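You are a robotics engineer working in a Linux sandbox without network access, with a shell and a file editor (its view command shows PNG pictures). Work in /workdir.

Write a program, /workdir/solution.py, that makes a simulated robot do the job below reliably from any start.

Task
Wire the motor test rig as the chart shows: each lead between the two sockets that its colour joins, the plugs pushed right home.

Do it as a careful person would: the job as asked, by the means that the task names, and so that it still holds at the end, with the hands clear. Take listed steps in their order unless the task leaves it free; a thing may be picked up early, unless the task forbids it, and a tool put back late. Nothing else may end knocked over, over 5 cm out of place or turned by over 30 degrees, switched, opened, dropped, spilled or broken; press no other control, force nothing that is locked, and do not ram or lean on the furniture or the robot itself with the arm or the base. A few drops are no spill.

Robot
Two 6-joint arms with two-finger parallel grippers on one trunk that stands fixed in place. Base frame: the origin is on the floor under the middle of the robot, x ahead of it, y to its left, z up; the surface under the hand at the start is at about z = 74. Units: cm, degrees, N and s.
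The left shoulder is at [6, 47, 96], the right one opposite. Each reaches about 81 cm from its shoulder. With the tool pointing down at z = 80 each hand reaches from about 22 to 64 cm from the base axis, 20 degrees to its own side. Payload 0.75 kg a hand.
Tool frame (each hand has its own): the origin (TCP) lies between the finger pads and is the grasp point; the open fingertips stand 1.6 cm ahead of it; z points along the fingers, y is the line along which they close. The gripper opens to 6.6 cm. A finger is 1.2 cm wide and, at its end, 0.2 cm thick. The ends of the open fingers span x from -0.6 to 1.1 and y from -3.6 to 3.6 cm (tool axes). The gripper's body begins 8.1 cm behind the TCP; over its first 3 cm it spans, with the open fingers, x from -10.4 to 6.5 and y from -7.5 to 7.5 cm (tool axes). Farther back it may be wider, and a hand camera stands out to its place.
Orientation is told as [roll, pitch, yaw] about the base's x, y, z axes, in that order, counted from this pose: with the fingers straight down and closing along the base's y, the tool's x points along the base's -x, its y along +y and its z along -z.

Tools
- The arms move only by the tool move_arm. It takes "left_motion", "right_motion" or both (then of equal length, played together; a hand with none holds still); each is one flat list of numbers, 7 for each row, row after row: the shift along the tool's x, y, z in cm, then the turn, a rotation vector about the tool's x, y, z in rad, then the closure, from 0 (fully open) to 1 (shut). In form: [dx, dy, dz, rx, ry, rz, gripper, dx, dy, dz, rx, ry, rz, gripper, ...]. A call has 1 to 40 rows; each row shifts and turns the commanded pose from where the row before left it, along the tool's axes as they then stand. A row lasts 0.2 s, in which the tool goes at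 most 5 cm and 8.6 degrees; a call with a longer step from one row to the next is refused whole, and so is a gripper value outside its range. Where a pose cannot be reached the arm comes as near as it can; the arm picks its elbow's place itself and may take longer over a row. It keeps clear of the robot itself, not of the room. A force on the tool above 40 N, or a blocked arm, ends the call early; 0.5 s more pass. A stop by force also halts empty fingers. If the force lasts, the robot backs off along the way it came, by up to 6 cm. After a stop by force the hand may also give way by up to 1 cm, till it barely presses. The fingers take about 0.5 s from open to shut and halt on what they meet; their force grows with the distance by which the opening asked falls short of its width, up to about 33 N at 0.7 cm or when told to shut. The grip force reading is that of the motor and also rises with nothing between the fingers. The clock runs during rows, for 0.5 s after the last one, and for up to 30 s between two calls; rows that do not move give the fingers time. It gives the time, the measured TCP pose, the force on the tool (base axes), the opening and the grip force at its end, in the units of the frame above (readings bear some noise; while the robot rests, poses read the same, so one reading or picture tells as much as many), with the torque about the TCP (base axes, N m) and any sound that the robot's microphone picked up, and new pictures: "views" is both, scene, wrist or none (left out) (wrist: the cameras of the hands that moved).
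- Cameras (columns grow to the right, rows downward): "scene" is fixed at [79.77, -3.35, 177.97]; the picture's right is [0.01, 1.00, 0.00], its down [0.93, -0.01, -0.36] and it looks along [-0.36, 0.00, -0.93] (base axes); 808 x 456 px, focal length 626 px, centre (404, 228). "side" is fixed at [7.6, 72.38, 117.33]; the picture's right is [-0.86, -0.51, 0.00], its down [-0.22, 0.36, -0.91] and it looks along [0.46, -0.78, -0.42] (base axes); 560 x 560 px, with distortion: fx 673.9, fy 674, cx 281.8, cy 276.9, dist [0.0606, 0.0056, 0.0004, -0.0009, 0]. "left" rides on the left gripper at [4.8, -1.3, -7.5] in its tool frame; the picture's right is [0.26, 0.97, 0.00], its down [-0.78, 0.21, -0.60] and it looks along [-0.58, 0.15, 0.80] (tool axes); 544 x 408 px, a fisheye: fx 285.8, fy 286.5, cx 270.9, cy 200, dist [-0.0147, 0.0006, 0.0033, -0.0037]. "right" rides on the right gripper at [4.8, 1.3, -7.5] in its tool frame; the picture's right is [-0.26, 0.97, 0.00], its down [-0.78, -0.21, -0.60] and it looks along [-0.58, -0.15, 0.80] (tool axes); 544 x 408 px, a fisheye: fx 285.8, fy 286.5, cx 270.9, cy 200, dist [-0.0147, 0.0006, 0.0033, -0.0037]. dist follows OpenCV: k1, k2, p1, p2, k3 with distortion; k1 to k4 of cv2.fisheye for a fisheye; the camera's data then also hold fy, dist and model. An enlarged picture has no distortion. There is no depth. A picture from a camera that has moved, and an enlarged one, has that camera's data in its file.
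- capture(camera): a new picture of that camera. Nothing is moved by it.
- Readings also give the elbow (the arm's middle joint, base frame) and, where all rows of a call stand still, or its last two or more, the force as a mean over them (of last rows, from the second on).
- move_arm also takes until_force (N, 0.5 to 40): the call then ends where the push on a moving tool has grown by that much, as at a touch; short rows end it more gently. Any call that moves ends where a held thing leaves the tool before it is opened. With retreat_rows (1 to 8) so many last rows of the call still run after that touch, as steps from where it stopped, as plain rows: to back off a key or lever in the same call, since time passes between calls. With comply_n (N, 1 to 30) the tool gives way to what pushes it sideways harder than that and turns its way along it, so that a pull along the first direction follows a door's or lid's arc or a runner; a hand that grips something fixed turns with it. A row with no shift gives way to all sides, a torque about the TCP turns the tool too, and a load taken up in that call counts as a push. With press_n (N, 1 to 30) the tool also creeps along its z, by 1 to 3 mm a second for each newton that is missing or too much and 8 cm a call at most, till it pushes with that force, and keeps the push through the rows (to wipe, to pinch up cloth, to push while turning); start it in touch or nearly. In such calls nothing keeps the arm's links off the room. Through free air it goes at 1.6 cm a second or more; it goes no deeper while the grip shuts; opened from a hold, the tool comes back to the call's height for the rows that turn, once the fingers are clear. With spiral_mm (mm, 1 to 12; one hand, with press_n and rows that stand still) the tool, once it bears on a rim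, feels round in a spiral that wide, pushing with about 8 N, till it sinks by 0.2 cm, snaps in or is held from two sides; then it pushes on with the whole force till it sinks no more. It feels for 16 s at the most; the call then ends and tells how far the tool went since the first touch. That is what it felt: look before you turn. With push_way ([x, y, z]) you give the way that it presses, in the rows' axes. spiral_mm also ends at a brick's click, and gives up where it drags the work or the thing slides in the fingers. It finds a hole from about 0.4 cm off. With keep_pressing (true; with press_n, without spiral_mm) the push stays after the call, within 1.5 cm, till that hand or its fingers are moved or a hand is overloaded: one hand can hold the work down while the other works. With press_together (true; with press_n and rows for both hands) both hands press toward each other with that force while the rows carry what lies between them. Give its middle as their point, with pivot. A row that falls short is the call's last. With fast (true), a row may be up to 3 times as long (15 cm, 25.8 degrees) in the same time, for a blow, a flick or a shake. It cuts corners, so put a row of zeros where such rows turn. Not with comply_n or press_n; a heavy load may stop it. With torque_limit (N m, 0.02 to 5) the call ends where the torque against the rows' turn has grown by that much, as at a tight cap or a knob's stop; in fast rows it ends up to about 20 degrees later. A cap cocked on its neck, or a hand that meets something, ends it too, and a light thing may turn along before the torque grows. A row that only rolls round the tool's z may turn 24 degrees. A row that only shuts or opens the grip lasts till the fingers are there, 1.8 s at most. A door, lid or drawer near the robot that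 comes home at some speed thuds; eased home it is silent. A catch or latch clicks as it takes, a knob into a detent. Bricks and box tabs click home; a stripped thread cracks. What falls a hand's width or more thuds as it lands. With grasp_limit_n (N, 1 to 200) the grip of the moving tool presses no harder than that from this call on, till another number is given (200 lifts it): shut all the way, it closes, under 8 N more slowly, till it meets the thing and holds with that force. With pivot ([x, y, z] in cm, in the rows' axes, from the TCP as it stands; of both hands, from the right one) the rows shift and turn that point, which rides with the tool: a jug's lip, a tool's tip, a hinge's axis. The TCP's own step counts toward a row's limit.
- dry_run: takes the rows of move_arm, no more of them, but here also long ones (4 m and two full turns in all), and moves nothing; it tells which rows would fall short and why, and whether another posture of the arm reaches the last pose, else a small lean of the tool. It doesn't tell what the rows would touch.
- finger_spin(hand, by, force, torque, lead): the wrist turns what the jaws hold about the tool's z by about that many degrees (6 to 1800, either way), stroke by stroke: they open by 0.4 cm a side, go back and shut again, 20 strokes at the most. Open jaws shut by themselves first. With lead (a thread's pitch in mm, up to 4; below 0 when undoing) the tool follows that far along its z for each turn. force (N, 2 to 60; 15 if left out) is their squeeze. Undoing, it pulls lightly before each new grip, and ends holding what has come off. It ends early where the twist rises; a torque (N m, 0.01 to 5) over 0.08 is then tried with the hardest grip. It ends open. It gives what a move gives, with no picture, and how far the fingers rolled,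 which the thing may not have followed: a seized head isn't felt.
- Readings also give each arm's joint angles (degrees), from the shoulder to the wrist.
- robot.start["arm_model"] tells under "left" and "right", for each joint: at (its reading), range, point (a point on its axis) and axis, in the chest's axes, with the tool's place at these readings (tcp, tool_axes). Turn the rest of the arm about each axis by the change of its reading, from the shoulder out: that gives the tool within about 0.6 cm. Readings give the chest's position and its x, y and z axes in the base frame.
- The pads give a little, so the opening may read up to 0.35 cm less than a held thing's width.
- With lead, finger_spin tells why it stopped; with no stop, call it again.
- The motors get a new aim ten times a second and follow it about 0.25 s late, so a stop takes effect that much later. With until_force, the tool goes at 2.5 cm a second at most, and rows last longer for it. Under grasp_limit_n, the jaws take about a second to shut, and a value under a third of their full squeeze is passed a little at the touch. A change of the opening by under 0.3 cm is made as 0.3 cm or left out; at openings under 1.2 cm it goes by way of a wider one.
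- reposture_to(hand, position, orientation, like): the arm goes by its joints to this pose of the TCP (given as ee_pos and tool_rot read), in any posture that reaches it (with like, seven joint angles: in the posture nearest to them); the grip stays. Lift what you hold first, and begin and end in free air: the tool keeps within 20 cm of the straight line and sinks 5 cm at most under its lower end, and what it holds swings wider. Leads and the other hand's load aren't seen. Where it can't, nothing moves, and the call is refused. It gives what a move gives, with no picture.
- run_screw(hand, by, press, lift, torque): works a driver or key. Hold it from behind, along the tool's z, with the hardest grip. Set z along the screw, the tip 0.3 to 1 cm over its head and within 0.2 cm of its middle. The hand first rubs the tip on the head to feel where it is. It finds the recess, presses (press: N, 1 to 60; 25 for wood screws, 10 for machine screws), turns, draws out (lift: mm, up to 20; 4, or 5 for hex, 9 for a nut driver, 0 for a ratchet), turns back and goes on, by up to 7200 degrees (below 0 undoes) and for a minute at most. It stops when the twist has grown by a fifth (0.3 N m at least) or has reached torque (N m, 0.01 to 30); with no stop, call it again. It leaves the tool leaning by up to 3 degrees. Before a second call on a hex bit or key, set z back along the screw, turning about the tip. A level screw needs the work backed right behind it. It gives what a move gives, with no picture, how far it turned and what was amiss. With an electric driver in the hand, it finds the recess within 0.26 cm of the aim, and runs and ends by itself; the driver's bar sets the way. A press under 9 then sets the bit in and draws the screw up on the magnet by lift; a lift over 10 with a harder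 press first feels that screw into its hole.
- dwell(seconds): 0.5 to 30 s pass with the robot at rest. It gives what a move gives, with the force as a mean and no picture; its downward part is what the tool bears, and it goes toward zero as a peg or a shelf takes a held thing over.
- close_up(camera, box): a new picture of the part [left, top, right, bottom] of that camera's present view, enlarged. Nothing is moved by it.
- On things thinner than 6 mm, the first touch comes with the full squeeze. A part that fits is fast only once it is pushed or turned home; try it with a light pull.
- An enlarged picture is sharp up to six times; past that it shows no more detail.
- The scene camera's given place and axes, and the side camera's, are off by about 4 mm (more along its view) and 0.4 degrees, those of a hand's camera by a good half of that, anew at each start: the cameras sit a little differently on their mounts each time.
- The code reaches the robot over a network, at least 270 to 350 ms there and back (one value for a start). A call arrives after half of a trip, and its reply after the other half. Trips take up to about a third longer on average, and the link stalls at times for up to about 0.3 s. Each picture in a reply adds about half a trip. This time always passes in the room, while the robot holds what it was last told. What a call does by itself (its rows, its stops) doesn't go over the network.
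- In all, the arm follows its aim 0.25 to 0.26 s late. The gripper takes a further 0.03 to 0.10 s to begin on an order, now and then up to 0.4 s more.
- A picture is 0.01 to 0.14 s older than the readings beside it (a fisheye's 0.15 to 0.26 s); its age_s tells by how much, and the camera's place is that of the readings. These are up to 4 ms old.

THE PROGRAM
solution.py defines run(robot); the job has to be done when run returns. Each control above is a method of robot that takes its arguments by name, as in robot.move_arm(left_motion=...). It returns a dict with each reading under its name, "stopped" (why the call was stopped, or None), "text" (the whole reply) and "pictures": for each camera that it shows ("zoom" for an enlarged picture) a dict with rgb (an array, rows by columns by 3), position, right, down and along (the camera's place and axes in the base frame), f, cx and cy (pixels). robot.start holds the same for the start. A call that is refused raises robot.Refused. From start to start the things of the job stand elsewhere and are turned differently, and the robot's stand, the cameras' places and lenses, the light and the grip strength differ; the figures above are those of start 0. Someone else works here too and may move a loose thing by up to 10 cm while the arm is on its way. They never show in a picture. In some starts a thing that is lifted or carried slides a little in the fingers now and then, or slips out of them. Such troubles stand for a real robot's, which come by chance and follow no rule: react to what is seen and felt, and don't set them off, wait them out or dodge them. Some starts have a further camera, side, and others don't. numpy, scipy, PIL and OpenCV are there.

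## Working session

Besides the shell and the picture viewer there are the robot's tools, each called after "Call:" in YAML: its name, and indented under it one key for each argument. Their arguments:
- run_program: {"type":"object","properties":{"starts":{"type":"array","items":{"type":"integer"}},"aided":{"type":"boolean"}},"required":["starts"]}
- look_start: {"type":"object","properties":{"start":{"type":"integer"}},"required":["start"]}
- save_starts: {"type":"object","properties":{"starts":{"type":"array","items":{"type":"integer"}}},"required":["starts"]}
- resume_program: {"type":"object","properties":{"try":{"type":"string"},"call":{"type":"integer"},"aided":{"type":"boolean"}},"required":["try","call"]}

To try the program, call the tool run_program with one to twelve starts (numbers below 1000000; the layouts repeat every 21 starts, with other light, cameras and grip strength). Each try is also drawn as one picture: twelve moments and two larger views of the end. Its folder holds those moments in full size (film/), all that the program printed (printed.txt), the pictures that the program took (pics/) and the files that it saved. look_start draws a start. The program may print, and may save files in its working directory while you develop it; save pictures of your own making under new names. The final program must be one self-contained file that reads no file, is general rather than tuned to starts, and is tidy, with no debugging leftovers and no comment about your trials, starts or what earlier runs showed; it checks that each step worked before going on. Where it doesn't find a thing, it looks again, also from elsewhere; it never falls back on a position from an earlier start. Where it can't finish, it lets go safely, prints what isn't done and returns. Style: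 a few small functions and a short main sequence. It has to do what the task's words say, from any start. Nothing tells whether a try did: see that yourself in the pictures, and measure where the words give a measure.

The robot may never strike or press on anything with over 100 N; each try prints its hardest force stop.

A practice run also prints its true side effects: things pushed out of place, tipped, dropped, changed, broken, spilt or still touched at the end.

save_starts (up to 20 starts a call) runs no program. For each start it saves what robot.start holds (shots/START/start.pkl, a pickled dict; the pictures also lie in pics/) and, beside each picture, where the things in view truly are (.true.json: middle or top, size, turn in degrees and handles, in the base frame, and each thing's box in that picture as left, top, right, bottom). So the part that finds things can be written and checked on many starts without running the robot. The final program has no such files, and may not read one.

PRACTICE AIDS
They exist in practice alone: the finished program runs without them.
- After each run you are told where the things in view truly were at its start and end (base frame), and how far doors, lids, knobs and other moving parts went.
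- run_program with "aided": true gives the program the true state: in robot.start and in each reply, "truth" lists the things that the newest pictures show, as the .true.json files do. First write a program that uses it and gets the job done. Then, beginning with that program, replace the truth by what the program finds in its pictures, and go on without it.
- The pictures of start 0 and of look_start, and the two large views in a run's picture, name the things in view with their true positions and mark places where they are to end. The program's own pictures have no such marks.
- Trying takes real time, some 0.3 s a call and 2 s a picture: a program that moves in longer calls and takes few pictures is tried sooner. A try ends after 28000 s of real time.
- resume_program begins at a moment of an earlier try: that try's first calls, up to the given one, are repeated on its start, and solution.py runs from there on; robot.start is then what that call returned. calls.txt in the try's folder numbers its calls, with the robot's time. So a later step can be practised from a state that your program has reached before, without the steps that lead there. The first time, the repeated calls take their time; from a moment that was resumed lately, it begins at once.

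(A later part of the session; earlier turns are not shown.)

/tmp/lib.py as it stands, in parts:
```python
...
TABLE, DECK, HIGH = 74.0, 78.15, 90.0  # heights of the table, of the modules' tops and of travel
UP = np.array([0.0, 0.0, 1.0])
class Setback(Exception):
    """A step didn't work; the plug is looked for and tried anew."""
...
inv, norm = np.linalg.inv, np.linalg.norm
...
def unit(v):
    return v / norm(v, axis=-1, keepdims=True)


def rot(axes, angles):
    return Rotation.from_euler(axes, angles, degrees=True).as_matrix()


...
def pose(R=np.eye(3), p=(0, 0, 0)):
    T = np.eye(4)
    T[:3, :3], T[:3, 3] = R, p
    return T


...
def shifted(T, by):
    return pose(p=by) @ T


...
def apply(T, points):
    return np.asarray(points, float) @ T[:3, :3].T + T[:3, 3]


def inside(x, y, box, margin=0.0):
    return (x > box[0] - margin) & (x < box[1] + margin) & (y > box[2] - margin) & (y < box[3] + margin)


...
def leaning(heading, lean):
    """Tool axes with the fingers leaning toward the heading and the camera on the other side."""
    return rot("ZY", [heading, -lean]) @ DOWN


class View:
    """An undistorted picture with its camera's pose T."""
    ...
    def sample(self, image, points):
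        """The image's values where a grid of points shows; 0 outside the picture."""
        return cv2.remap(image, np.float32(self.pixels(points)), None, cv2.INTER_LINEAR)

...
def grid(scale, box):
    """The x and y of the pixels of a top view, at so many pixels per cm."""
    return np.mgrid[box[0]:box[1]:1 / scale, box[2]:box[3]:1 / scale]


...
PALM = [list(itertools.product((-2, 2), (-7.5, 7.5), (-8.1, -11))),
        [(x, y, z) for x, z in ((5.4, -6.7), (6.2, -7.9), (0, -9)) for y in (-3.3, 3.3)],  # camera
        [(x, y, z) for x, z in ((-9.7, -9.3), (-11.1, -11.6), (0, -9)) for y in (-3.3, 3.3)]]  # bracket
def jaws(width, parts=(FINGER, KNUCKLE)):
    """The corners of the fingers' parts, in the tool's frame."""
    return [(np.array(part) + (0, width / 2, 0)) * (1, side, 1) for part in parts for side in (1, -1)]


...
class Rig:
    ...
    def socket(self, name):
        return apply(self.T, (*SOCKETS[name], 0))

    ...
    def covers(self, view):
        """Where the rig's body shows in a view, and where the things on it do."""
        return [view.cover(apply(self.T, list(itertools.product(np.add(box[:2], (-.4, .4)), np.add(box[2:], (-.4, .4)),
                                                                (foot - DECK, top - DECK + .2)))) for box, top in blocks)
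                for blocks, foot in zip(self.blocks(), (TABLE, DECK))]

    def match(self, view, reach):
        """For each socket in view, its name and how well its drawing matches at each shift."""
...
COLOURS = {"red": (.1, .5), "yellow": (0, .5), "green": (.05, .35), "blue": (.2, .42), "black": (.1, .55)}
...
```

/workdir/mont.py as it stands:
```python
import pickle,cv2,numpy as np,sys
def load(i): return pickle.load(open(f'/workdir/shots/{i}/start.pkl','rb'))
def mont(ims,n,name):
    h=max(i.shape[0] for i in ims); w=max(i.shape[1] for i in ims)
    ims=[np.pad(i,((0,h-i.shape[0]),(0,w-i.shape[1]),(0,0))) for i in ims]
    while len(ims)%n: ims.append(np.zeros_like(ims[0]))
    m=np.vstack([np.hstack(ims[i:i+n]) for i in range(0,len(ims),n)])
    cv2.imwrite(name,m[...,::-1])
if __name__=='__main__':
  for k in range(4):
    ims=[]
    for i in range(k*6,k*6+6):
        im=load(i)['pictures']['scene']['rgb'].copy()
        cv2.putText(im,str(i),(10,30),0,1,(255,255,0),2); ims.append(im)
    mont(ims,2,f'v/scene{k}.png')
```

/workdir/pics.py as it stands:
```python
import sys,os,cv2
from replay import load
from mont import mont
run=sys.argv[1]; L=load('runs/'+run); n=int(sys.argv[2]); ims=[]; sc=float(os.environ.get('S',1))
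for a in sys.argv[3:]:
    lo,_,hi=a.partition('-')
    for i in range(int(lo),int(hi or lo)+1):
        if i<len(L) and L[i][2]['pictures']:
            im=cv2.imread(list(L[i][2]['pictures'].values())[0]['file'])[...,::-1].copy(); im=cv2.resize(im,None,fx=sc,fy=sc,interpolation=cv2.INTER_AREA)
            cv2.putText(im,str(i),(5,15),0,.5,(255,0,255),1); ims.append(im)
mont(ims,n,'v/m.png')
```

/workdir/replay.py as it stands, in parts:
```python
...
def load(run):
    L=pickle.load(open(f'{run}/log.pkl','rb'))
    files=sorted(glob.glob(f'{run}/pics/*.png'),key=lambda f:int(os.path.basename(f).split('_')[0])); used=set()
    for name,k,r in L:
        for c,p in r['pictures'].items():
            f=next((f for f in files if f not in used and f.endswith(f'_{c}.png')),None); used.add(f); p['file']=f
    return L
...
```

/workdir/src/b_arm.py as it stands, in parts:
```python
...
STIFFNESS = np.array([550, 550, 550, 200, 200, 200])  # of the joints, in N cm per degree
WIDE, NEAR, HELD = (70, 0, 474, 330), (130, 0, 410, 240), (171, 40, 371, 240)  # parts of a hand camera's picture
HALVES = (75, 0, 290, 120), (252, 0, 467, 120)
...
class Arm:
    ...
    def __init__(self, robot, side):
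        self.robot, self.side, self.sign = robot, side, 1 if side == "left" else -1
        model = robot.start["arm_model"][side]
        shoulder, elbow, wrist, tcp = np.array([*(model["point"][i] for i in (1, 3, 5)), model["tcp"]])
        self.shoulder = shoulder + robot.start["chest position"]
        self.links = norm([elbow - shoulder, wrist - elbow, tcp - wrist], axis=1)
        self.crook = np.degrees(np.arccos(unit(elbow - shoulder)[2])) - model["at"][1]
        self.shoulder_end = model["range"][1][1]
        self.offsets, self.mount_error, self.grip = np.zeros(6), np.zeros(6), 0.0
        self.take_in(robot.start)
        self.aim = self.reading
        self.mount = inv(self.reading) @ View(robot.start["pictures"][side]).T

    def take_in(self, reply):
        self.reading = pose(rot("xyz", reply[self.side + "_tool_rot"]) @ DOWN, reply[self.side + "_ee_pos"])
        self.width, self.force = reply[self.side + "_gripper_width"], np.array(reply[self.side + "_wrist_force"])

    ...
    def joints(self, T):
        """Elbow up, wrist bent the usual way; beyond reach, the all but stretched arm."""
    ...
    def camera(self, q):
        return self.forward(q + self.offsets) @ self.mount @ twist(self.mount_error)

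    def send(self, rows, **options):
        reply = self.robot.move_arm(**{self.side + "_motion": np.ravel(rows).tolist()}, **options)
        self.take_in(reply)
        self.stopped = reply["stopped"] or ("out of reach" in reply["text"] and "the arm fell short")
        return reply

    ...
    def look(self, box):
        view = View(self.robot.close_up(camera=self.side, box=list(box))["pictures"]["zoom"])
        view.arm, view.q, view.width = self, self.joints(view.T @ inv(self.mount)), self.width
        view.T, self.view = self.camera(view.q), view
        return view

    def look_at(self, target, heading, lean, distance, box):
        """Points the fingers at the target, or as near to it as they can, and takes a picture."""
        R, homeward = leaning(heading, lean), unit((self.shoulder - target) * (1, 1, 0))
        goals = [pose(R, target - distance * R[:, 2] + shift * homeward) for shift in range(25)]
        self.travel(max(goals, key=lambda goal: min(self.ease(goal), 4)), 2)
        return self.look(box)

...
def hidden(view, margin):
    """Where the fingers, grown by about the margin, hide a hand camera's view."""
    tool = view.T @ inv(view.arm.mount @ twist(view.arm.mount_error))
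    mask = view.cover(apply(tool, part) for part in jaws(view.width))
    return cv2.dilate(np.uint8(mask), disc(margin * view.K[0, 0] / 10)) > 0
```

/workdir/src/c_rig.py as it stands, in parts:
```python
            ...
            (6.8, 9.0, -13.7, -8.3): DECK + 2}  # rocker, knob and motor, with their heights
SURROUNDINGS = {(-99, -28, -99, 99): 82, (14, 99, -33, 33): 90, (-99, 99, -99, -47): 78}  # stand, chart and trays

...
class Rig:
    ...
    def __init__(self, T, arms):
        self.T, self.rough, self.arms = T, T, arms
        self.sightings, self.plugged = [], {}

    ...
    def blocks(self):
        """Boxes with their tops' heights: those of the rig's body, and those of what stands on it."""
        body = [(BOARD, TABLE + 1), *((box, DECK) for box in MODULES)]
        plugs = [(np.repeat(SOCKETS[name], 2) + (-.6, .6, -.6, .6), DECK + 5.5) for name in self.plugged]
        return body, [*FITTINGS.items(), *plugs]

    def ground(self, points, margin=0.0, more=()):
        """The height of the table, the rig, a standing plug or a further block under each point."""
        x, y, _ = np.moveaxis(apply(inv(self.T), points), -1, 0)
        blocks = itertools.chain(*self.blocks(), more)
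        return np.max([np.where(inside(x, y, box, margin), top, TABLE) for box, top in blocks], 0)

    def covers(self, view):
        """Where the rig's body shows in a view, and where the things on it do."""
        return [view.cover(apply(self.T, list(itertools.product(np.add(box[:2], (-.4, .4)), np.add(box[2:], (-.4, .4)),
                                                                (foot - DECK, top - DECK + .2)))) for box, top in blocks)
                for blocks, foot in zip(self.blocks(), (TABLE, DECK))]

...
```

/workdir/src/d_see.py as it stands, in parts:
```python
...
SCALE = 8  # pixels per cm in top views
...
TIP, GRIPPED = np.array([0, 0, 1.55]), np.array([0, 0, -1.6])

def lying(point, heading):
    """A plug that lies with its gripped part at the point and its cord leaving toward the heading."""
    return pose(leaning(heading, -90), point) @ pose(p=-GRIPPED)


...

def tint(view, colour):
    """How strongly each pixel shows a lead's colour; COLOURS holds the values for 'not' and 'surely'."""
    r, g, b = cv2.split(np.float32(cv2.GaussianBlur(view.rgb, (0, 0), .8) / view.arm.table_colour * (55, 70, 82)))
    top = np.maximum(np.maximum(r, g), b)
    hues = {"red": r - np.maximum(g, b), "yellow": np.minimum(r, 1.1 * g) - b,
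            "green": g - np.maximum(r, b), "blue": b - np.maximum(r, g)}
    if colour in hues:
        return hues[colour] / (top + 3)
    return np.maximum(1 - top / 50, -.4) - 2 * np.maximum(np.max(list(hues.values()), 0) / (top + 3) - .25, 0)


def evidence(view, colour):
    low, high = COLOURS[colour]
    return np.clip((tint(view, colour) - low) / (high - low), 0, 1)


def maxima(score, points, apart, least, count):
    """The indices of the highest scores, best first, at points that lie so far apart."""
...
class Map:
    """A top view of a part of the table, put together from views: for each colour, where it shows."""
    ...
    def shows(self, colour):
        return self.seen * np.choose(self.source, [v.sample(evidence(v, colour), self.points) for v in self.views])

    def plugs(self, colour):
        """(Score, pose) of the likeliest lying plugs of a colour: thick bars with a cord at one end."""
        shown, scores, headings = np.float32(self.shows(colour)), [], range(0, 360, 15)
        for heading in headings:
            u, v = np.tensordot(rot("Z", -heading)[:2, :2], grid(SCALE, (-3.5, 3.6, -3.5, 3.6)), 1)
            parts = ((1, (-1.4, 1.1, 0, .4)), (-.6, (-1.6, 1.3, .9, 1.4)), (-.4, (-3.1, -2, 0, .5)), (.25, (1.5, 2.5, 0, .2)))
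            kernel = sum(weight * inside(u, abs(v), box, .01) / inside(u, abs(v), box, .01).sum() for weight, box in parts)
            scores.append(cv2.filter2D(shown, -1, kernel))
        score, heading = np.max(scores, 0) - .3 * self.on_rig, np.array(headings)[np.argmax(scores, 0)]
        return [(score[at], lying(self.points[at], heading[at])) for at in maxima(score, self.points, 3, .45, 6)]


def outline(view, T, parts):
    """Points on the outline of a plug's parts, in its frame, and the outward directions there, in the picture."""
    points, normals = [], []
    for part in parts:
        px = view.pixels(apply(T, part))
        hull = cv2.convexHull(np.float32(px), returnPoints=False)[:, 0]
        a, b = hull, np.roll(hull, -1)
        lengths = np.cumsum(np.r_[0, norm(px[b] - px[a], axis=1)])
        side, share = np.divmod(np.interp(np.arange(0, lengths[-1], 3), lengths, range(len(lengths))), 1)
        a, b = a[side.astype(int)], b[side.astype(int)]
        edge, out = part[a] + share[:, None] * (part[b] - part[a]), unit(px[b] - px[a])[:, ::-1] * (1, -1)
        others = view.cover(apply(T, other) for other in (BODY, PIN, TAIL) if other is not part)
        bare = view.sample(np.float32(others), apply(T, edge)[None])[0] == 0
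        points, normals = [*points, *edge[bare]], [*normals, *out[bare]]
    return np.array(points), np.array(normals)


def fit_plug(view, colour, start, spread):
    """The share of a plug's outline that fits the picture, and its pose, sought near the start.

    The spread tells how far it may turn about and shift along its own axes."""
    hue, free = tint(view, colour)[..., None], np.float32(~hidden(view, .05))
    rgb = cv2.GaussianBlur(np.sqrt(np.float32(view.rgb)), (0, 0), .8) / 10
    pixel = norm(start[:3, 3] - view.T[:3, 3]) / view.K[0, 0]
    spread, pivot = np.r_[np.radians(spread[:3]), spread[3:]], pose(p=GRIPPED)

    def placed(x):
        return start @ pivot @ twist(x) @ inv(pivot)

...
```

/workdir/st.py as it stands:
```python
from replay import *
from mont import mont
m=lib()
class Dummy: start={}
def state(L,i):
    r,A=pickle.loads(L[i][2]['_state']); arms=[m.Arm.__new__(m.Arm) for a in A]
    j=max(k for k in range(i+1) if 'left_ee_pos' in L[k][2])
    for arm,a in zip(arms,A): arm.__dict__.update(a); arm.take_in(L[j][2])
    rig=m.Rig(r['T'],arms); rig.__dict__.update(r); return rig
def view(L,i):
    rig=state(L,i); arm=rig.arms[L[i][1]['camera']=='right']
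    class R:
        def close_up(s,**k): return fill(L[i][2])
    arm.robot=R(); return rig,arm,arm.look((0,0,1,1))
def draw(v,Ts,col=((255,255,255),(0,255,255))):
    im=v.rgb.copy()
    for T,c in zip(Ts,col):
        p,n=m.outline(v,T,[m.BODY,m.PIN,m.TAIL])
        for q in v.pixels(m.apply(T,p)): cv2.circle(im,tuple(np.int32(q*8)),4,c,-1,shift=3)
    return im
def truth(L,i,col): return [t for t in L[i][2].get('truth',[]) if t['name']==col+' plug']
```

```bash
cd /workdir && python3 - <<'E'
from st import *
ims=[]
for run,calls in (('025_start9',(154,206,209)),('025_start11',(266,317,320))):
    L=load('runs/'+run)
    for c in calls:
        k=max(j for j in range(c+1) if L[j][0]=='close_up')
        if c in(154,206,266,317):
            for kk in (k-1,):
                ims.append(cv2.imread(L[kk][2]['pictures']['zoom']['file'])[...,::-1])
        else: ims.append(cv2.imread(L[k][2]['pictures']['zoom']['file'])[...,::-1])
ims=[cv2.resize(i,(480,480)) for i in ims]
mont(ims,3,'v/m.png')
E
```

```text
(no output)
```

View /workdir/v/m.png

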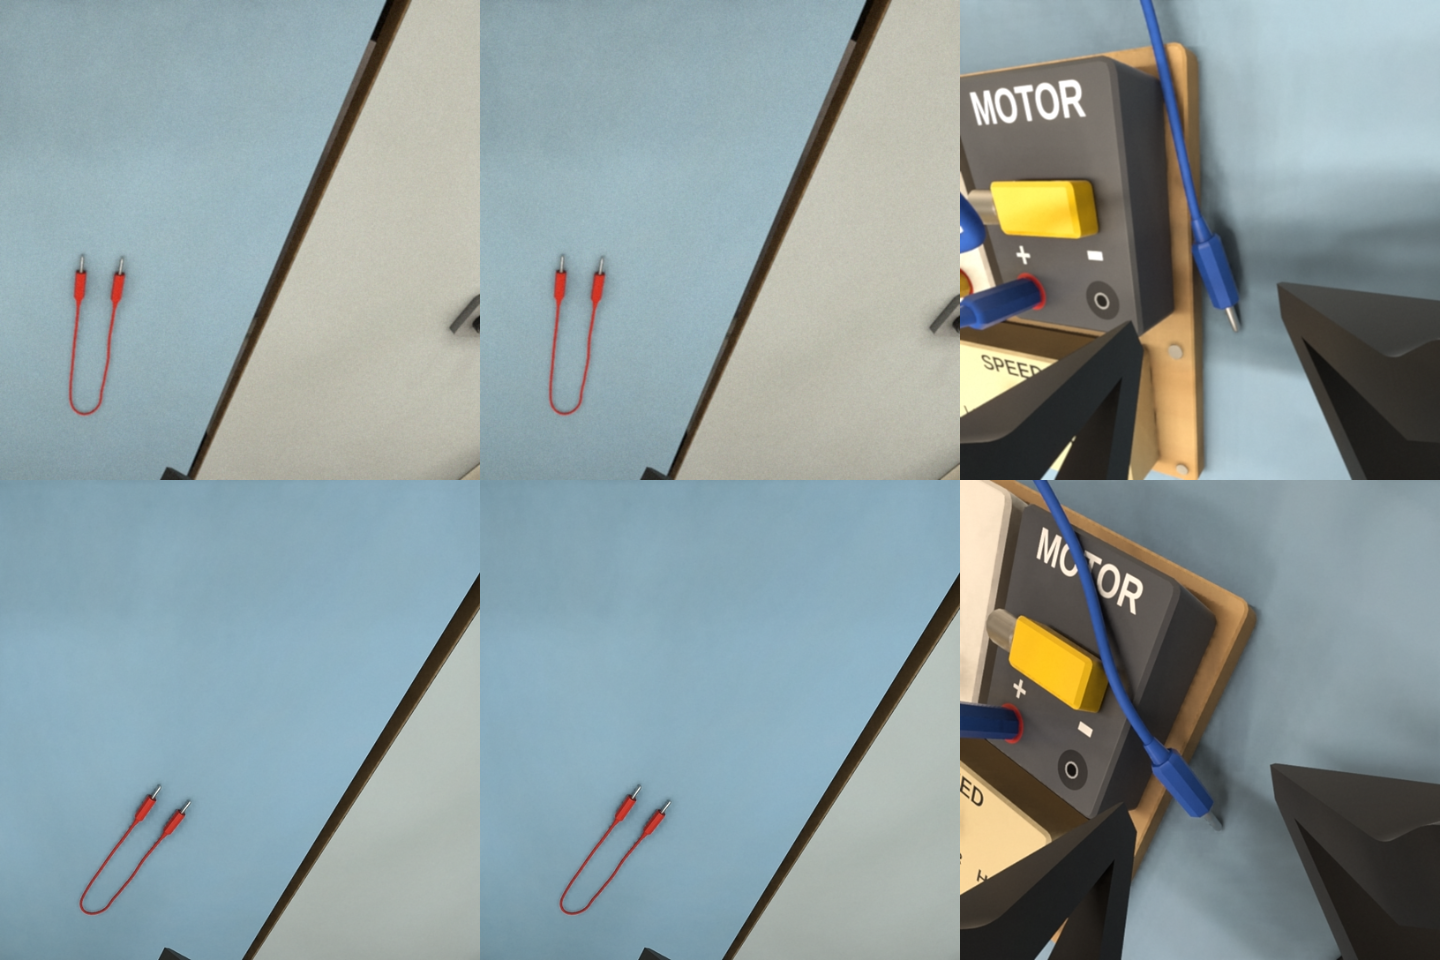

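```bash
cd /workdir && cat replay.py; python3 - <<'E'
import pickle,glob,numpy as np
for f in sorted(glob.glob('runs/0*/log.pkl')):
    L=pickle.load(open(f,'rb'))
    if 'truth' not in L[0][2]: continue
    first={}; out=[]
    for i,(n,k,r) in enumerate(L):
        for t in r.get('truth',[]):
            if 'plug' in t['name'] or ' lead' in t['name']: continue
            c=np.array(t.get('centre',t.get('top',[0,0,0])))
            key=t['name']
            first.setdefault(key,[]).append((i,c))
    names={t['name'] for t in L[0][2]['truth']}
    mv=[]
    for key,v in first.items():
        c=np.array([x[1] for x in v]); 
        if np.ptp(c,axis=0).max()>.3: mv.append((key,np.ptp(c,axis=0).round(1)))
    # plug jumps during the survey / before first grip
    p0={}
    for t in L[0][2]['truth']:
        if t['name'].endswith('plug'): p0.setdefault(t['name'],[]).append(np.array(t['centre']))
    jump={}
    for i,(n,k,r) in enumerate(L[:32]):
        for t in r.get('truth',[]):
            if t['name'] in p0 and len(p0[t['name']])==2:
                d=min(np.linalg.norm(np.array(t['centre'])-p) for p in p0[t['name']])
                if d>1: jump.setdefault(t['name'],(i,round(d,1)))
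    print(f[5:16],mv,jump)
print(names)
E
```

```text
import pickle,glob,cv2,numpy as np,types,sys,os
def load(run):
    L=pickle.load(open(f'{run}/log.pkl','rb'))
    files=sorted(glob.glob(f'{run}/pics/*.png'),key=lambda f:int(os.path.basename(f).split('_')[0])); used=set()
    for name,k,r in L:
        for c,p in r['pictures'].items():
            f=next((f for f in files if f not in used and f.endswith(f'_{c}.png')),None); used.add(f); p['file']=f
    return L
def fill(r):
    r=dict(r); r['pictures']={c:dict(p,rgb=cv2.imread(p['file'])[...,::-1].copy()) for c,p in r['pictures'].items() if p['file']}; return r
class End(BaseException): pass
class Replay:
    class Refused(Exception): pass
    def __init__(s,run,upto=1e9):
        s.L=load(run); s.i=0; s.start=fill(s.L[0][2]); s.upto=upto
    def __getattr__(s,name):
        def f(**k):
            s.i+=1
            if s.i>=min(len(s.L),s.upto+1): raise End('end')
            if s.L[s.i][0]!=name: raise End(f'diverged at {s.i}: {name} vs {s.L[s.i][0]}')
            return fill(s.L[s.i][2])
        return f
def module(path):
    m=types.ModuleType('sol'); exec(compile(open(path).read(),path,'exec'),m.__dict__); m._live=True; return m
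def lib():
    m=types.ModuleType('sol'); src=''.join(open(f).read() for f in sorted(glob.glob('/workdir/src/*.py')))
    open('/tmp/lib.py','w').write(src); exec(compile(src,'/tmp/lib.py','exec'),m.__dict__); m.dbg=lambda *a:None; return m
np.set_printoptions(suppress=True,precision=2,linewidth=200)Traceback (most recent call last):
  File "<stdin>", line 6, in <module>
ValueError: too many values to unpack (expected 3)
```

```bash
cd /workdir && python3 - <<'E'
import pickle,glob,numpy as np
for f in sorted(glob.glob('runs/0*/log.pkl')):
    L=pickle.load(open(f,'rb'))
    if len(L[0])!=3 or 'truth' not in L[0][2]: continue
    first={}; out=[]
    for i,(n,k,r) in enumerate(L):
        for t in r.get('truth',[]):
            if 'plug' in t['name'] or ' lead' in t['name']: continue
            c=np.array(t.get('centre',t.get('top',[0,0,0])))
            key=t['name']
            first.setdefault(key,[]).append((i,c))
    names={t['name'] for t in L[0][2]['truth']}
    mv=[]
    for key,v in first.items():
        c=np.array([x[1] for x in v]); 
        if np.ptp(c,axis=0).max()>.3: mv.append((key,np.ptp(c,axis=0).round(1)))
    p0={}
    for t in L[0][2]['truth']:
        if t['name'].endswith('plug'): p0.setdefault(t['name'],[]).append(np.array(t['centre']))
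    jump={}
    for i,(n,k,r) in enumerate(L[:32]):
        for t in r.get('truth',[]):
            if t['name'] in p0 and len(p0[t['name']])==2:
                d=min(np.linalg.norm(np.array(t['centre'])-p) for p in p0[t['name']])
                if d>1: jump.setdefault(t['name'],(i,round(d,1)))
    if mv or jump: print(f[5:16],mv,jump)
print(names); print([t for t in L[0][2]['truth']][:3])
E
cat runs/025_start0/printed.txt | head; python3 - <<'E'
import pickle,glob,re
# rig estimate per start number across runs, from notes
for f in sorted(glob.glob('/workdir/runs/02[1-5]*/notes.txt')):
    l=[x for x in open(f) if re.match(r'\[\d+\] 0\.\d+ ',x)]
    if l: print(f[14:25],l[0][:45])
E
```

```text
021_start0/ [24] 0.70125073 0.24 [ 50.67 -10.34  78.15] [
021_start19 [24] 0.6093208 0.25 [49.37 -4.71 78.15] [ 1.4
021_start3/ [24] 0.6785614 0.24 [49.21 -5.58 78.15] [ 0.5
021_start9/ [24] 0.67307603 0.2 [ 49.68 -14.8   78.15] [ 
023_start0/ [24] 0.70125073 0.24 [ 50.65 -10.35  78.15] [
023_start19 [24] 0.6093208 0.23 [49.37 -4.68 78.15] [ 1.4
024_start0/ [24] 0.70125073 0.23 [ 50.67 -10.32  78.15] [
024_start19 [24] 0.6093208 0.23 [49.38 -4.78 78.15] [ 1.3
024_start3/ [24] 0.6785614 0.2 [49.2  -5.56 78.15] [ 0.55
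024_start9/ [24] 0.67307603 0.21 [ 49.68 -14.87  78.15] [
025_start0/ [24] 0.70125073 0.22 [ 50.66 -10.32  78.15] [
025_start11 [24] 0.568521 0.3 [49.44 -4.62 78.15] [-0.73 
025_start14 [24] 0.7391517 0.24 [49.69 -4.86 78.15] [ 0.4
025_start19 [24] 0.6093208 0.25 [49.41 -4.72 78.15] [ 1.4
025_start3/ [24] 0.6785614 0.23 [49.22 -5.58 78.15] [ 0.5
025_start4/ [24] 0.7191565 0.22 [49.5  -9.93 78.15] [ 1.1
025_start7/ [24] 0.5575514 0.19 [49.84 -5.1  78.15] [ 0.2
025_start9/ [24] 0.67307603 0.19 [ 49.66 -14.86  78.15] [Traceback (most recent call last):
  File "<stdin>", line 6, in <module>
ValueError: too many values to unpack (expected 3)
```

```bash
cd /workdir && python3 - <<'E'
import pickle,glob,numpy as np
for f in sorted(glob.glob('runs/0[12]*/log.pkl')):
    L=pickle.load(open(f,'rb'))
    if any(len(x)!=3 for x in L) or 'truth' not in L[0][2]: continue
    first={}; out=[]
    for i,(n,k,r) in enumerate(L):
        for t in r.get('truth',[]):
            if 'plug' in t['name'] or ' lead' in t['name']: continue
            c=np.array(t.get('centre',t.get('top',[0,0,0])))
            key=t['name']
            first.setdefault(key,[]).append((i,c))
    names={t['name'] for t in L[0][2]['truth']}
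    mv=[]
    for key,v in first.items():
        c=np.array([x[1] for x in v]); 
        if np.ptp(c,axis=0).max()>.3: mv.append((key,np.ptp(c,axis=0).round(1)))
    p0={}
    for t in L[0][2]['truth']:
        if t['name'].endswith('plug'): p0.setdefault(t['name'],[]).append(np.array(t['centre']))
    jump={}
    for i,(n,k,r) in enumerate(L[:32]):
        for t in r.get('truth',[]):
            if t['name'] in p0 and len(p0[t['name']])==2:
                d=min(np.linalg.norm(np.array(t['centre'])-p) for p in p0[t['name']])
                if d>1: jump.setdefault(t['name'],(i,round(d,1)))
    if mv or jump: print(f[5:16],mv,jump)
print(names); print([t for t in L[0][2]['truth']][:3])
E
```

```text
014_start9/ [] {'yellow plug': (1, np.float64(3.4))}
015_start9/ [] {'yellow plug': (2, np.float64(4.8))}
016_start9/ [] {'yellow plug': (2, np.float64(6.0))}
019_start9/ [] {'yellow plug': (1, np.float64(4.3))}
020_start9/ [] {'yellow plug': (18, np.float64(1.2))}
{'blue plug', 'red plug', 'yellow lead', 'green lead', 'red lead', 'green plug', 'black lead', 'blue lead', 'black plug', 'yellow plug'}
[{'name': 'red lead', 'centre': [60.7, 28.1, 74.2], 'corners': [[68.2, 26.8, 74.2], [68.0, 29.4, 74.2], [52.2, 30.4, 74.6], [52.1, 26.2, 74.6]], 'top_z': 74.6}, {'name': 'red plug', 'centre': [49.7, 30.5, 74.6], 'size': [1.1, 1.1, 5.3], 'yaw': -91.0, 'tilt': 90, 'foot_top_z': [74.0, 75.1]}, {'name': 'red plug', 'centre': [49.6, 26.3, 74.6], 'size': [1.1, 1.1, 5.3], 'yaw': -91.0, 'tilt': 90, 'foot_top_z': [74.0, 75.1]}]
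```

```bash
cd /workdir && mkdir -p old/src_025 && cp src/*.py old/src_025/ && python3 - <<'E'
import re
def sub(path, old, new, count=1):
    s=open(path).read(); assert old in s, (path, old[:50]); open(path,'w').write(s.replace(old,new,count))

# ---- arm
p='src/b_arm.py'
sub(p,'''        self.mount = inv(self.reading) @ View(robot.start["pictures"][side]).T
''','''        camera = View(robot.start["pictures"][side])
        self.mount, self.lens, self.snaps = inv(self.reading) @ camera.T, camera.K, 0
''')
sub(p,'''        self.take_in(reply)
        self.stopped =''','''        self.take_in(reply)
        self.snaps += "snap" in reply["text"]
        self.stopped =''')
sub(p,'''    def look_at(self''','''    def zoom_on(self, point, size):
        """A picture of so many cm round a point."""
        ray, f = apply(inv(self.camera(self.joints(self.reading))), point), self.lens[0, 0]
        middle, half = self.lens[:2, 2] + f * np.arccos(unit(ray)[2]) * unit(ray[:2]), f * size / 2 / norm(ray)
        middle = np.clip(middle, half, PICTURE - half)
        return self.look(np.r_[middle - half, middle + half].astype(int).tolist())

    def look_at(self''')
sub(p,'''WIDE, NEAR, HELD =''','''PICTURE = np.array([544, 408])
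WIDE, NEAR, HELD =''')

# ---- seeing
p='src/d_see.py'
s=open(p).read()
a=s.index('def lying('); b=s.index('def tint(')
s=s[:a]+'''def plug_at(point, heading, pitch=0):
    """A plug with its gripped part at the point and its cord leaving toward the heading, upward by the pitch."""
    return pose(leaning(heading, pitch - 90), point) @ pose(p=-GRIPPED)


def bearings(axis):
    """The heading and the pitch of a plug whose pin points along the axis."""
    return np.degrees([np.arctan2(-axis[1], -axis[0]), np.arcsin(-axis[2])])


def stencil(u, v):
    """Weights that give a high sum on a thick bar with a cord at one end; u runs toward the cord."""
    parts = ((1, (-1.4, 1.1, 0, .4)), (-.6, (-1.6, 1.3, .9, 1.4)), (-.4, (-3.1, -2, 0, .5)), (.25, (1.5, 2.5, 0, .2)))
    return sum(weight * inside(u, abs(v), box, .01) / inside(u, abs(v), box, .01).sum() for weight, box in parts)


'''+s[b:]
a=s.index('    def plugs(self, colour):'); b=s.index('def outline(')
s=s[:a]+'''    def plugs(self, colour):
        """(Score, pose) of the likeliest lying plugs of a colour."""
        shown, headings, square = np.float32(self.shows(colour)), np.arange(0, 360, 15), grid(SCALE, (-3.5, 3.6) * 2)
        scores = [cv2.filter2D(shown, -1, stencil(*np.tensordot(rot("Z", -h)[:2, :2], square, 1))) for h in headings]
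        score, heading = np.max(scores, 0) - .3 * self.on_rig, headings[np.argmax(scores, 0)]
        return [(score[at], plug_at(self.points[at], heading[at])) for at in maxima(score, self.points, 3, .2, 8)]

    def stands(self, colour, socket):
        """How much of a plug of this colour shows above a socket."""
        across, height = grid(5, (-.4, .5, 1.6, 2.9))[..., None]
        return max(view.sample(evidence(view, colour), socket + height * UP
                               + across * unit(np.cross(UP, socket - view.T[:3, 3]))).mean() for view in self.views)


def search_plug(views, colour, plug, reach):
    """The score and the pose of the plug that fits the views best, within reach (x, y, z, heading, pitch) of a guess."""
    u, v = grid(2.5, (-2.8, 2.5, -1.2, 1.3))
    u, v, weights = (a[stencil(u, v) != 0] for a in (u, v, stencil(u, v)))
    shown = [cv2.GaussianBlur(np.where(hidden(view, 0), .3, evidence(view, colour)), (0, 0), 4) for view in views]
    guess, chance = np.r_[apply(plug, GRIPPED), bearings(plug[:3, 2])], np.random.default_rng(0)
    x = chance.uniform(-1, 1, (30000, 5)) * reach
    for step in (1, .7, .5, .3, .2, .1):
        centres, cords = guess[:3] + x[:, :3], rot("ZY", (guess[3:] + x[:, 3:]) * (1, -1))[..., 0]
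        score = -.03 * norm(x[:, :2], axis=1)
        for view, image in zip(views, shown):
            sides = unit(np.cross(cords, centres - view.T[:3, 3]))
            points = centres[:, None] + u[:, None] * cords[:, None] + v[:, None] * sides[:, None]
            score += view.sample(image, points) @ weights / len(views)
        best = x[np.argsort(-score)[:60]]
        x = np.clip(np.repeat(best, 50, 0) + step * chance.normal(0, (.3, .3, .5, 12, 15), (3000, 5)), -reach, reach)
    return score.max(), plug_at(guess[:3] + best[0, :3], *guess[3:] + best[0, 3:])


def crossing(views, points):
    """Where the rays from the views' cameras through the points cross."""
    across = [np.eye(3) - np.outer(*[unit(point - view.T[:3, 3])] * 2) for view, point in zip(views, points)]
    return np.linalg.solve(sum(across), sum(a @ point for a, point in zip(across, points)))


'''+s[b:]
open(p,'w').write(s)
E
cat > t_stand.py <<'E'
from st import *
import collections
for run in sys.argv[1:]:
    L=load('runs/'+run)
    idx=[i for i in range(3,len(L)) if all(L[j][0]=='close_up' for j in range(i-3,i+1)) and L[i][1]['camera']=='right' and L[i][1]['box']==[252,0,467,120]]
    pos,neg=[],[]
    for i in idx[::max(1,len(idx)//8)]:
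        rig=state(L,i); vs=[]
        for j in range(i-3,i+1):
            _,arm,v=view(L,j); vs.append(v)
            arm.lens=None
        for a in (0,1):
            arm=vs[2*a].arm; x,y=m.grid(1,(28,60,-45,45)); table=np.dstack([x,y,0*x+m.TABLE])
            tc=np.median(np.vstack([v.sample(v.rgb,table)[v.sample(np.float32(~m.hidden(v,.3)&~rig.covers(v)[0]),table)>.99] for v in vs[2*a:2*a+2]]),0)
            for v in vs[2*a:2*a+2]: v.arm.table_colour=tc
        mp=m.Map.__new__(m.Map); mp.views=vs
        T={(t['name'],tuple(t['centre'])):t for j in range(i-3,i+1) for t in L[j][2].get('truth',[]) if 'plug' in t['name']}
        for col,names in dict(red=('SUPPLY +','SWITCH IN'),yellow=('SWITCH OUT','METER A'),green=('METER COM','SPEED LOW'),blue=('MOTOR +','SPEED WIPER'),black=('MOTOR -','SUPPLY -')).items():
            for n in names:
                s=mp.stands(col,rig.socket(n))
                there=any(k[0]==col+' plug' and np.linalg.norm(np.array(k[1])-rig.socket(n)-(0,0,1.3))<.8 for k in T)
                (pos if there else neg).append((round(float(s),2),n,i))
    print(run,len(pos),sorted(pos)[:4],'|',sorted(neg)[::-1][:4])
E
python3 t_stand.py 021_start0 021_start19 021_start3 021_start9 025_start7 025_start11
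```

```text
021_start0 0 [] | [(1.0, 'SWITCH OUT', 1085), (1.0, 'SWITCH OUT', 923), (1.0, 'SWITCH OUT', 867), (1.0, 'SWITCH OUT', 823)]
021_start19 38 [(0.93, 'SPEED WIPER', 1132), (0.93, 'SPEED WIPER', 1161), (0.93, 'SPEED WIPER', 1423), (0.93, 'SPEED WIPER', 1905)] | [(0.48, 'MOTOR -', 892), (0.38, 'MOTOR -', 244), (0.3, 'MOTOR -', 778), (0.28, 'SPEED LOW', 892)]
021_start3 33 [(0.92, 'MOTOR +', 779), (0.95, 'MOTOR +', 648), (0.96, 'MOTOR +', 970), (0.97, 'MOTOR +', 1086)] | [(0.32, 'METER COM', 970), (0.3, 'METER COM', 1086), (0.25, 'MOTOR -', 648), (0.24, 'MOTOR -', 367)]
021_start9 36 [(0.5, 'METER COM', 816), (0.6, 'METER COM', 1227), (0.6, 'METER COM', 1425), (0.62, 'METER COM', 1183)] | [(0.27, 'SUPPLY -', 1227), (0.27, 'SUPPLY -', 28), (0.26, 'SUPPLY -', 1425), (0.26, 'SUPPLY -', 1053)]
025_start7 15 [(0.97, 'MOTOR +', 403), (0.97, 'SPEED WIPER', 458), (1.0, 'METER A', 361), (1.0, 'METER A', 403)] | [(0.31, 'MOTOR -', 458), (0.28, 'MOTOR -', 403), (0.28, 'MOTOR -', 28), (0.27, 'MOTOR -', 277)]
025_start11 29 [(0.96, 'MOTOR +', 327), (0.96, 'MOTOR +', 336), (0.96, 'MOTOR +', 354), (0.96, 'MOTOR +', 372)] | [(1.0, 'METER A', 231), (1.0, 'METER A', 214), (0.38, 'MOTOR -', 354), (0.38, 'MOTOR -', 336)]
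```

```bash
cd /workdir && python3 pics.py 021_start9 2 1224 1226 1227 1225 && python3 - <<'E'
import cv2
im=cv2.imread('/workdir/v/m.png'); print(im.shape); cv2.imwrite('/workdir/v/m.png',im[:im.shape[0]//2])
E
```

```text
(1088, 1088, 3)
```

View /workdir/v/m.png

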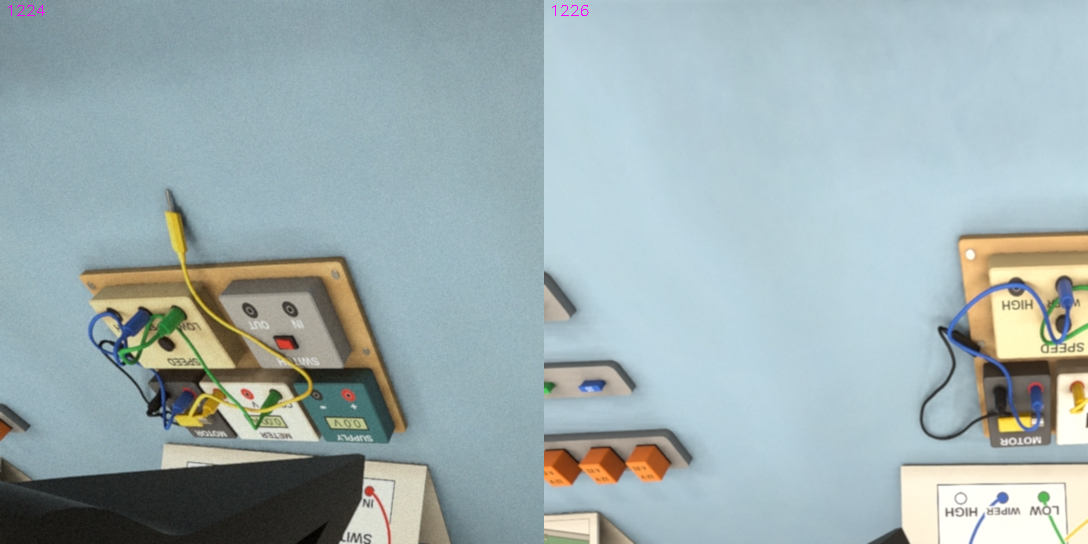

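```bash
cd /workdir && cat > src/e_plan.py <<'E'


# ---------------------------------------------------------------- choosing poses

PINCH = np.array([.3, 0, 1.2])  # where a plug's axis passes between the fingers
AJAR = 2.2  # the opening with which the fingers go round a plug
ROOMY, BLOCKED = .45, -3  # the merits of a pose that is good enough and of one that can't be taken
TETHER = 31  # how far a plug is taken from its lead's other plug


def hold(tilt=50, flip=0, roll=0, behind=0):
    """A held plug's pose in the tool's frame; by default, the hold in which it is plugged in."""
    return pose(rot("ZXY", [roll, flip, -tilt]).T, PINCH) @ pose(p=behind * UP - GRIPPED)


TILTS = (80, 65, 95, 50, 110, 125, 140)
PLAIN_HOLDS = [hold(tilt) for tilt in TILTS]  # those from which the hand can turn about the plug to the default
HOLDS = [hold(tilt, flip, roll) for roll in (0, -18, 18, -33, 33) for flip in (0, 180) for tilt in TILTS]
CORD_HOLDS = [held @ pose(p=2.6 * UP) for held in HOLDS]
HAND = np.vstack([np.linspace(a, b, int(norm(b - a)) + 2) for part in (*jaws(AJAR), *PALM)
                  for a, b in itertools.combinations(np.array(part, float), 2)])


def backed(tool, by):
    return tool @ pose(p=(0, 0, -by))


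def room_for(rig, tool):
    """How far the hand is clear of the table and of what stands on it; the fingertips need less room than the rest."""
    x, y, z = apply(inv(rig.T) @ tool, HAND).T
    share, room = np.clip((1.6 - HAND[:, 2]) / 6, 0, 1), 1.5
    for box, top in itertools.chain(*rig.blocks(), SURROUNDINGS.items()):
        beside = np.max([box[0] - x, x - box[1], box[2] - y, y - box[3]], 0) / (.3 + .7 * share)
        above = (z + DECK - top + .5 * (1 - share)) / (.15 + .85 * share)
        room = min(room, np.maximum(beside, above).min())
    return room


def merit(rig, arm, tool):
    """The hand's room at a pose, unless the joints' ease there is less; marked down where such a pose has failed."""
    ease = min(arm.ease(T) for T in (tool, backed(tool, 4), shifted(tool, 8 * UP))) / 10
    if ease <= 0:
        return BLOCKED + ease
    failures = sum(norm((T - tool)[:3] * (4, 4, 4, .5)) < 1 for T in rig.mishaps)
    return min(room_for(rig, tool), ease) + ease / 100 - .4 * failures


def seats(rig, name):
    """The poses in which a plug may stand in a socket."""
    return [pose(leaning(heading, 0), rig.socket(name)) for heading in range(-110, 111, 10)]


def best_grasp(rig, arms, plugs, holds):
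    """The merit of the best way for a hand to be on one of these plugs, and its arm, plug and hold."""
    return max(((merit(rig, arm, plug @ inv(held)), arm, plug, held)
                for arm, plug, held in itertools.product(arms, plugs, holds)), key=first)


def spots(rig, scene, colour, plug):
    """Bare places on the table for a lying plug, as its poses there, the handiest first.

    A spot is handy if it is near, and if the cord comes to it without a sharp turn or a pull."""
    clutter = np.max([scene.shows(other) > .5 for other in COLOURS if other != colour], 0) | ~scene.seen | scene.on_rig
    room = cv2.distanceTransform(np.uint8(~clutter), cv2.DIST_L2, 3)[::3 * SCALE, ::3 * SCALE] / SCALE
    places = scene.points[::3 * SCALE, ::3 * SCALE][room > 1.5]
    places, room = places[places[:, 0] > 26], room[room > 1.5][places[:, 0] > 26]
    anchors = [rig.socket(name) for name in rig.plugged if rig.plugged[name] == colour]
    source, found = anchors[0] if anchors else apply(plug, (0, 0, -15)), []
    for place, space in zip(places, room):
        way = (source - place)[:2]
        for heading in range(-180, 180, 15):
            turn = abs((np.degrees(np.arctan2(way[1], way[0])) - heading + 180) % 360 - 180)
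            if not anchors or norm(way) + turn / 20 < TETHER:
                cost = norm(place - plug[:3, 3]) / 20 + turn / 45 + max(4 - space, 0) / 2 + abs(20 - norm(way)) / 6
                found.append((cost, place, heading))
    return (plug_at(place, heading) for _, place, heading in sorted(found, key=first))


def next_move(rig, scene, colour, name, plugs):
    """The arm, the plug and the hold to take it with, the spot to set it down at (or None),
    and whether that arm then plugs it in."""
    rooms = {arm: best_grasp(rig, [arm], seats(rig, name), [hold()])[0] for arm in rig.arms}
    users = [arm for arm in rig.arms if rooms[arm] >= min(max(rooms.values()), 2 * ROOMY)]
    room, arm, plug, held = best_grasp(rig, users, plugs, [hold()])
    if room > ROOMY:
        return arm, plug, held, None, True
    for arms, holds, least in ((users, PLAIN_HOLDS, ROOMY), (rig.arms, HOLDS, .2), (rig.arms, HOLDS + CORD_HOLDS, BLOCKED)):
        room, arm, plug, _ = best_grasp(rig, arms, plugs, holds)
        if room <= least:
            continue
        plugs_in = holds is PLAIN_HOLDS
        holds = [held for held in holds if merit(rig, arm, plug @ inv(held)) > min(room, .7) - .1]
        for spot in spots(rig, scene, colour, plug):
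            if merit(rig, arm, spot @ inv(hold())) > 1 if plugs_in else all(
                    best_grasp(rig, users, [spot @ pose(rot("X", turn))], PLAIN_HOLDS[:3])[0] > 1 for turn in (0, -40, 40)):
                room, _, _, held = best_grasp(rig, [arm], [spot], holds)
                if room > ROOMY:
                    return arm, plug, held, spot, plugs_in
    raise Setback("no hand can get at the plug")
E
python3 - <<'E'
def sub(path, old, new, count=1):
    s=open(path).read(); assert old in s, (path, old[:50]); open(path,'w').write(s.replace(old,new,count))
p='src/c_rig.py'
sub(p,'''SURROUNDINGS = {(-99, -28, -99, 99): 82, (14, 99, -33, 33): 90, (-99, 99, -99, -47): 78}  # stand, chart and trays''',
'''SURROUNDINGS = {(-99, 99, -99, 99): TABLE, (-99, -28, -99, 99): 82, (14, 99, -33, 33): 90,
                (-99, 99, -99, -47): 78}  # table, stand, chart and trays''')
sub(p,'self.sightings, self.plugged = [], {}','self.sightings, self.plugged, self.mishaps = [], {}, []')
s=open(p).read(); a=s.index('    def ground('); b=s.index('    def covers(')
open(p,'w').write(s[:a]+'''    def ground(self, points):
        """The height of the table or of the rig under each point."""
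        x, y, _ = np.moveaxis(apply(inv(self.T), points), -1, 0)
        return np.max([np.where(inside(x, y, box), top, TABLE) for box, top in self.blocks()[0]], 0)

'''+s[b:])
E
cat > t_merit.py <<'E'
from st import *
import time
def st(run,i):
    L=load('runs/'+run); rig=state(L,i); rig.mishaps=[]; return L,rig
def name(h):
    e=m.Rotation.from_matrix(h[:3,:3].T).as_euler('ZXY',True); return np.round(e), round(float((m.inv(h)@np.r_[m.PINCH,1])[2]),1)
L,rig=st('025_start9',209)
print({n:[round(m.best_grasp(rig,[a],m.seats(rig,n),[m.hold()])[0],2) for a in rig.arms] for n in m.SOCKETS})
for run,i,c,hd,pi in (('025_start9',209,(54.0,-31.3,75.0),15,16),('025_start11',320,(55.6,-21.3,76.2),10,35),('021_start0',734,(60.5,-38.6,74.55),0,0),('021_start19',1149,(43.8,-21.4,75),90,0)):
    L,rig=st(run,i); print(run,[ (t['centre'],t['yaw'],t['tilt']) for j in range(i-3,i+1) for t in L[j][2].get('truth',[]) if t['name'] in('blue plug','black plug')][-4:])
    P=m.plug_at(np.array(c),hd,pi)
    for H in (m.PLAIN_HOLDS,m.HOLDS,m.CORD_HOLDS):
        t=time.time(); r,a,_,h=m.best_grasp(rig,rig.arms,[P],H); print('  ',round(r,2),a.side,name(h),round(time.time()-t,2))
E
python3 t_merit.py; grep -h "plugs black" runs/021_start0/notes.txt | tail -1;  grep -h "plugs black" runs/021_start19/notes.txt | tail -1
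```

```text
{'SUPPLY +': [np.float64(1.34), np.float64(1.19)], 'SUPPLY -': [np.float64(0.78), np.float64(1.44)], 'METER COM': [np.float64(-3.44), np.float64(0.54)], 'METER V': [np.float64(-3.43), np.float64(1.08)], 'METER A': [np.float64(-3.42), np.float64(1.16)], 'MOTOR +': [np.float64(-3.42), np.float64(0.8)], 'MOTOR -': [np.float64(-3.42), np.float64(1.53)], 'SWITCH IN': [np.float64(1.52), np.float64(1.53)], 'SWITCH OUT': [np.float64(1.16), np.float64(1.18)], 'SPEED LOW': [np.float64(-0.42), np.float64(1.53)], 'SPEED WIPER': [np.float64(-3.43), np.float64(1.53)], 'SPEED HIGH': [np.float64(-3.43), np.float64(1.53)]}
025_start9 [([54.2, -31.3, 74.9], 168.0, 74), ([54.0, -24.2, 79.3], -33.0, 1), ([42.3, -46.7, 74.6], -90.0, 90), ([42.3, -50.8, 74.6], -90.0, 90)]
   -0.12 right (array([ -0.,   0., -95.]), -1.6) 0.0
   1.53 right (array([147.,   0., 100.]), -1.6) 0.03
   1.38 right (array([ -33.,    0., -110.]), -4.2) 0.03
025_start11 [([55.2, -21.5, 75.9], -132.0, 47), ([54.0, -14.2, 79.3], -101.0, 1), ([42.5, -32.9, 74.6], -54.0, 90), ([45.0, -36.3, 74.6], -53.0, 90)]
   0.6 right (array([ -0.,   0., -80.]), -1.6) 0.0
   1.52 right (array([147.,   0.,  85.]), -1.6) 0.03
   1.52 right (array([147.,   0.,  85.]), -4.2) 0.03
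021_start0 [([54.0, -19.2, 79.3], -34.0, 0), ([44.6, -16.6, 79.3], -21.0, 0), ([54.0, -22.8, 79.3], -21.0, 0), ([59.7, -38.6, 74.6], 3.0, 90)]
   -1.57 right (array([  -0.,    0., -110.]), -1.6) 0.0
   0.92 right (array([-162.,    0.,  115.]), -1.6) 0.03
   0.68 right (array([-162.,    0.,  130.]), -4.2) 0.03
021_start19 [([44.6, -11.6, 79.3], 125.0, 0), ([54.0, -14.2, 79.3], -33.0, 0), ([43.8, -21.4, 74.6], -86.0, 90), ([54.0, -17.8, 79.3], -59.0, 1)]
   1.53 right (array([ -0.,   0., -95.]), -1.6) 0.01
   1.53 right (array([ -0.,   0., -95.]), -1.6) 0.05
   0.38 right (array([ -0.,   0., -95.]), -4.2) 0.04
[764] plugs black 1.03(60.3,-40.0,74.5)@75 0.75(61.8,-33.9,74.5)@-105 0.67(69.3,-19.8,74.5)@180
[1165] plugs black 1.19(42.9,-21.0,74.5)@0 0.63(61.2,-19.2,75.5)@180 0.60(49.0,-20.3,74.5)@-165
```

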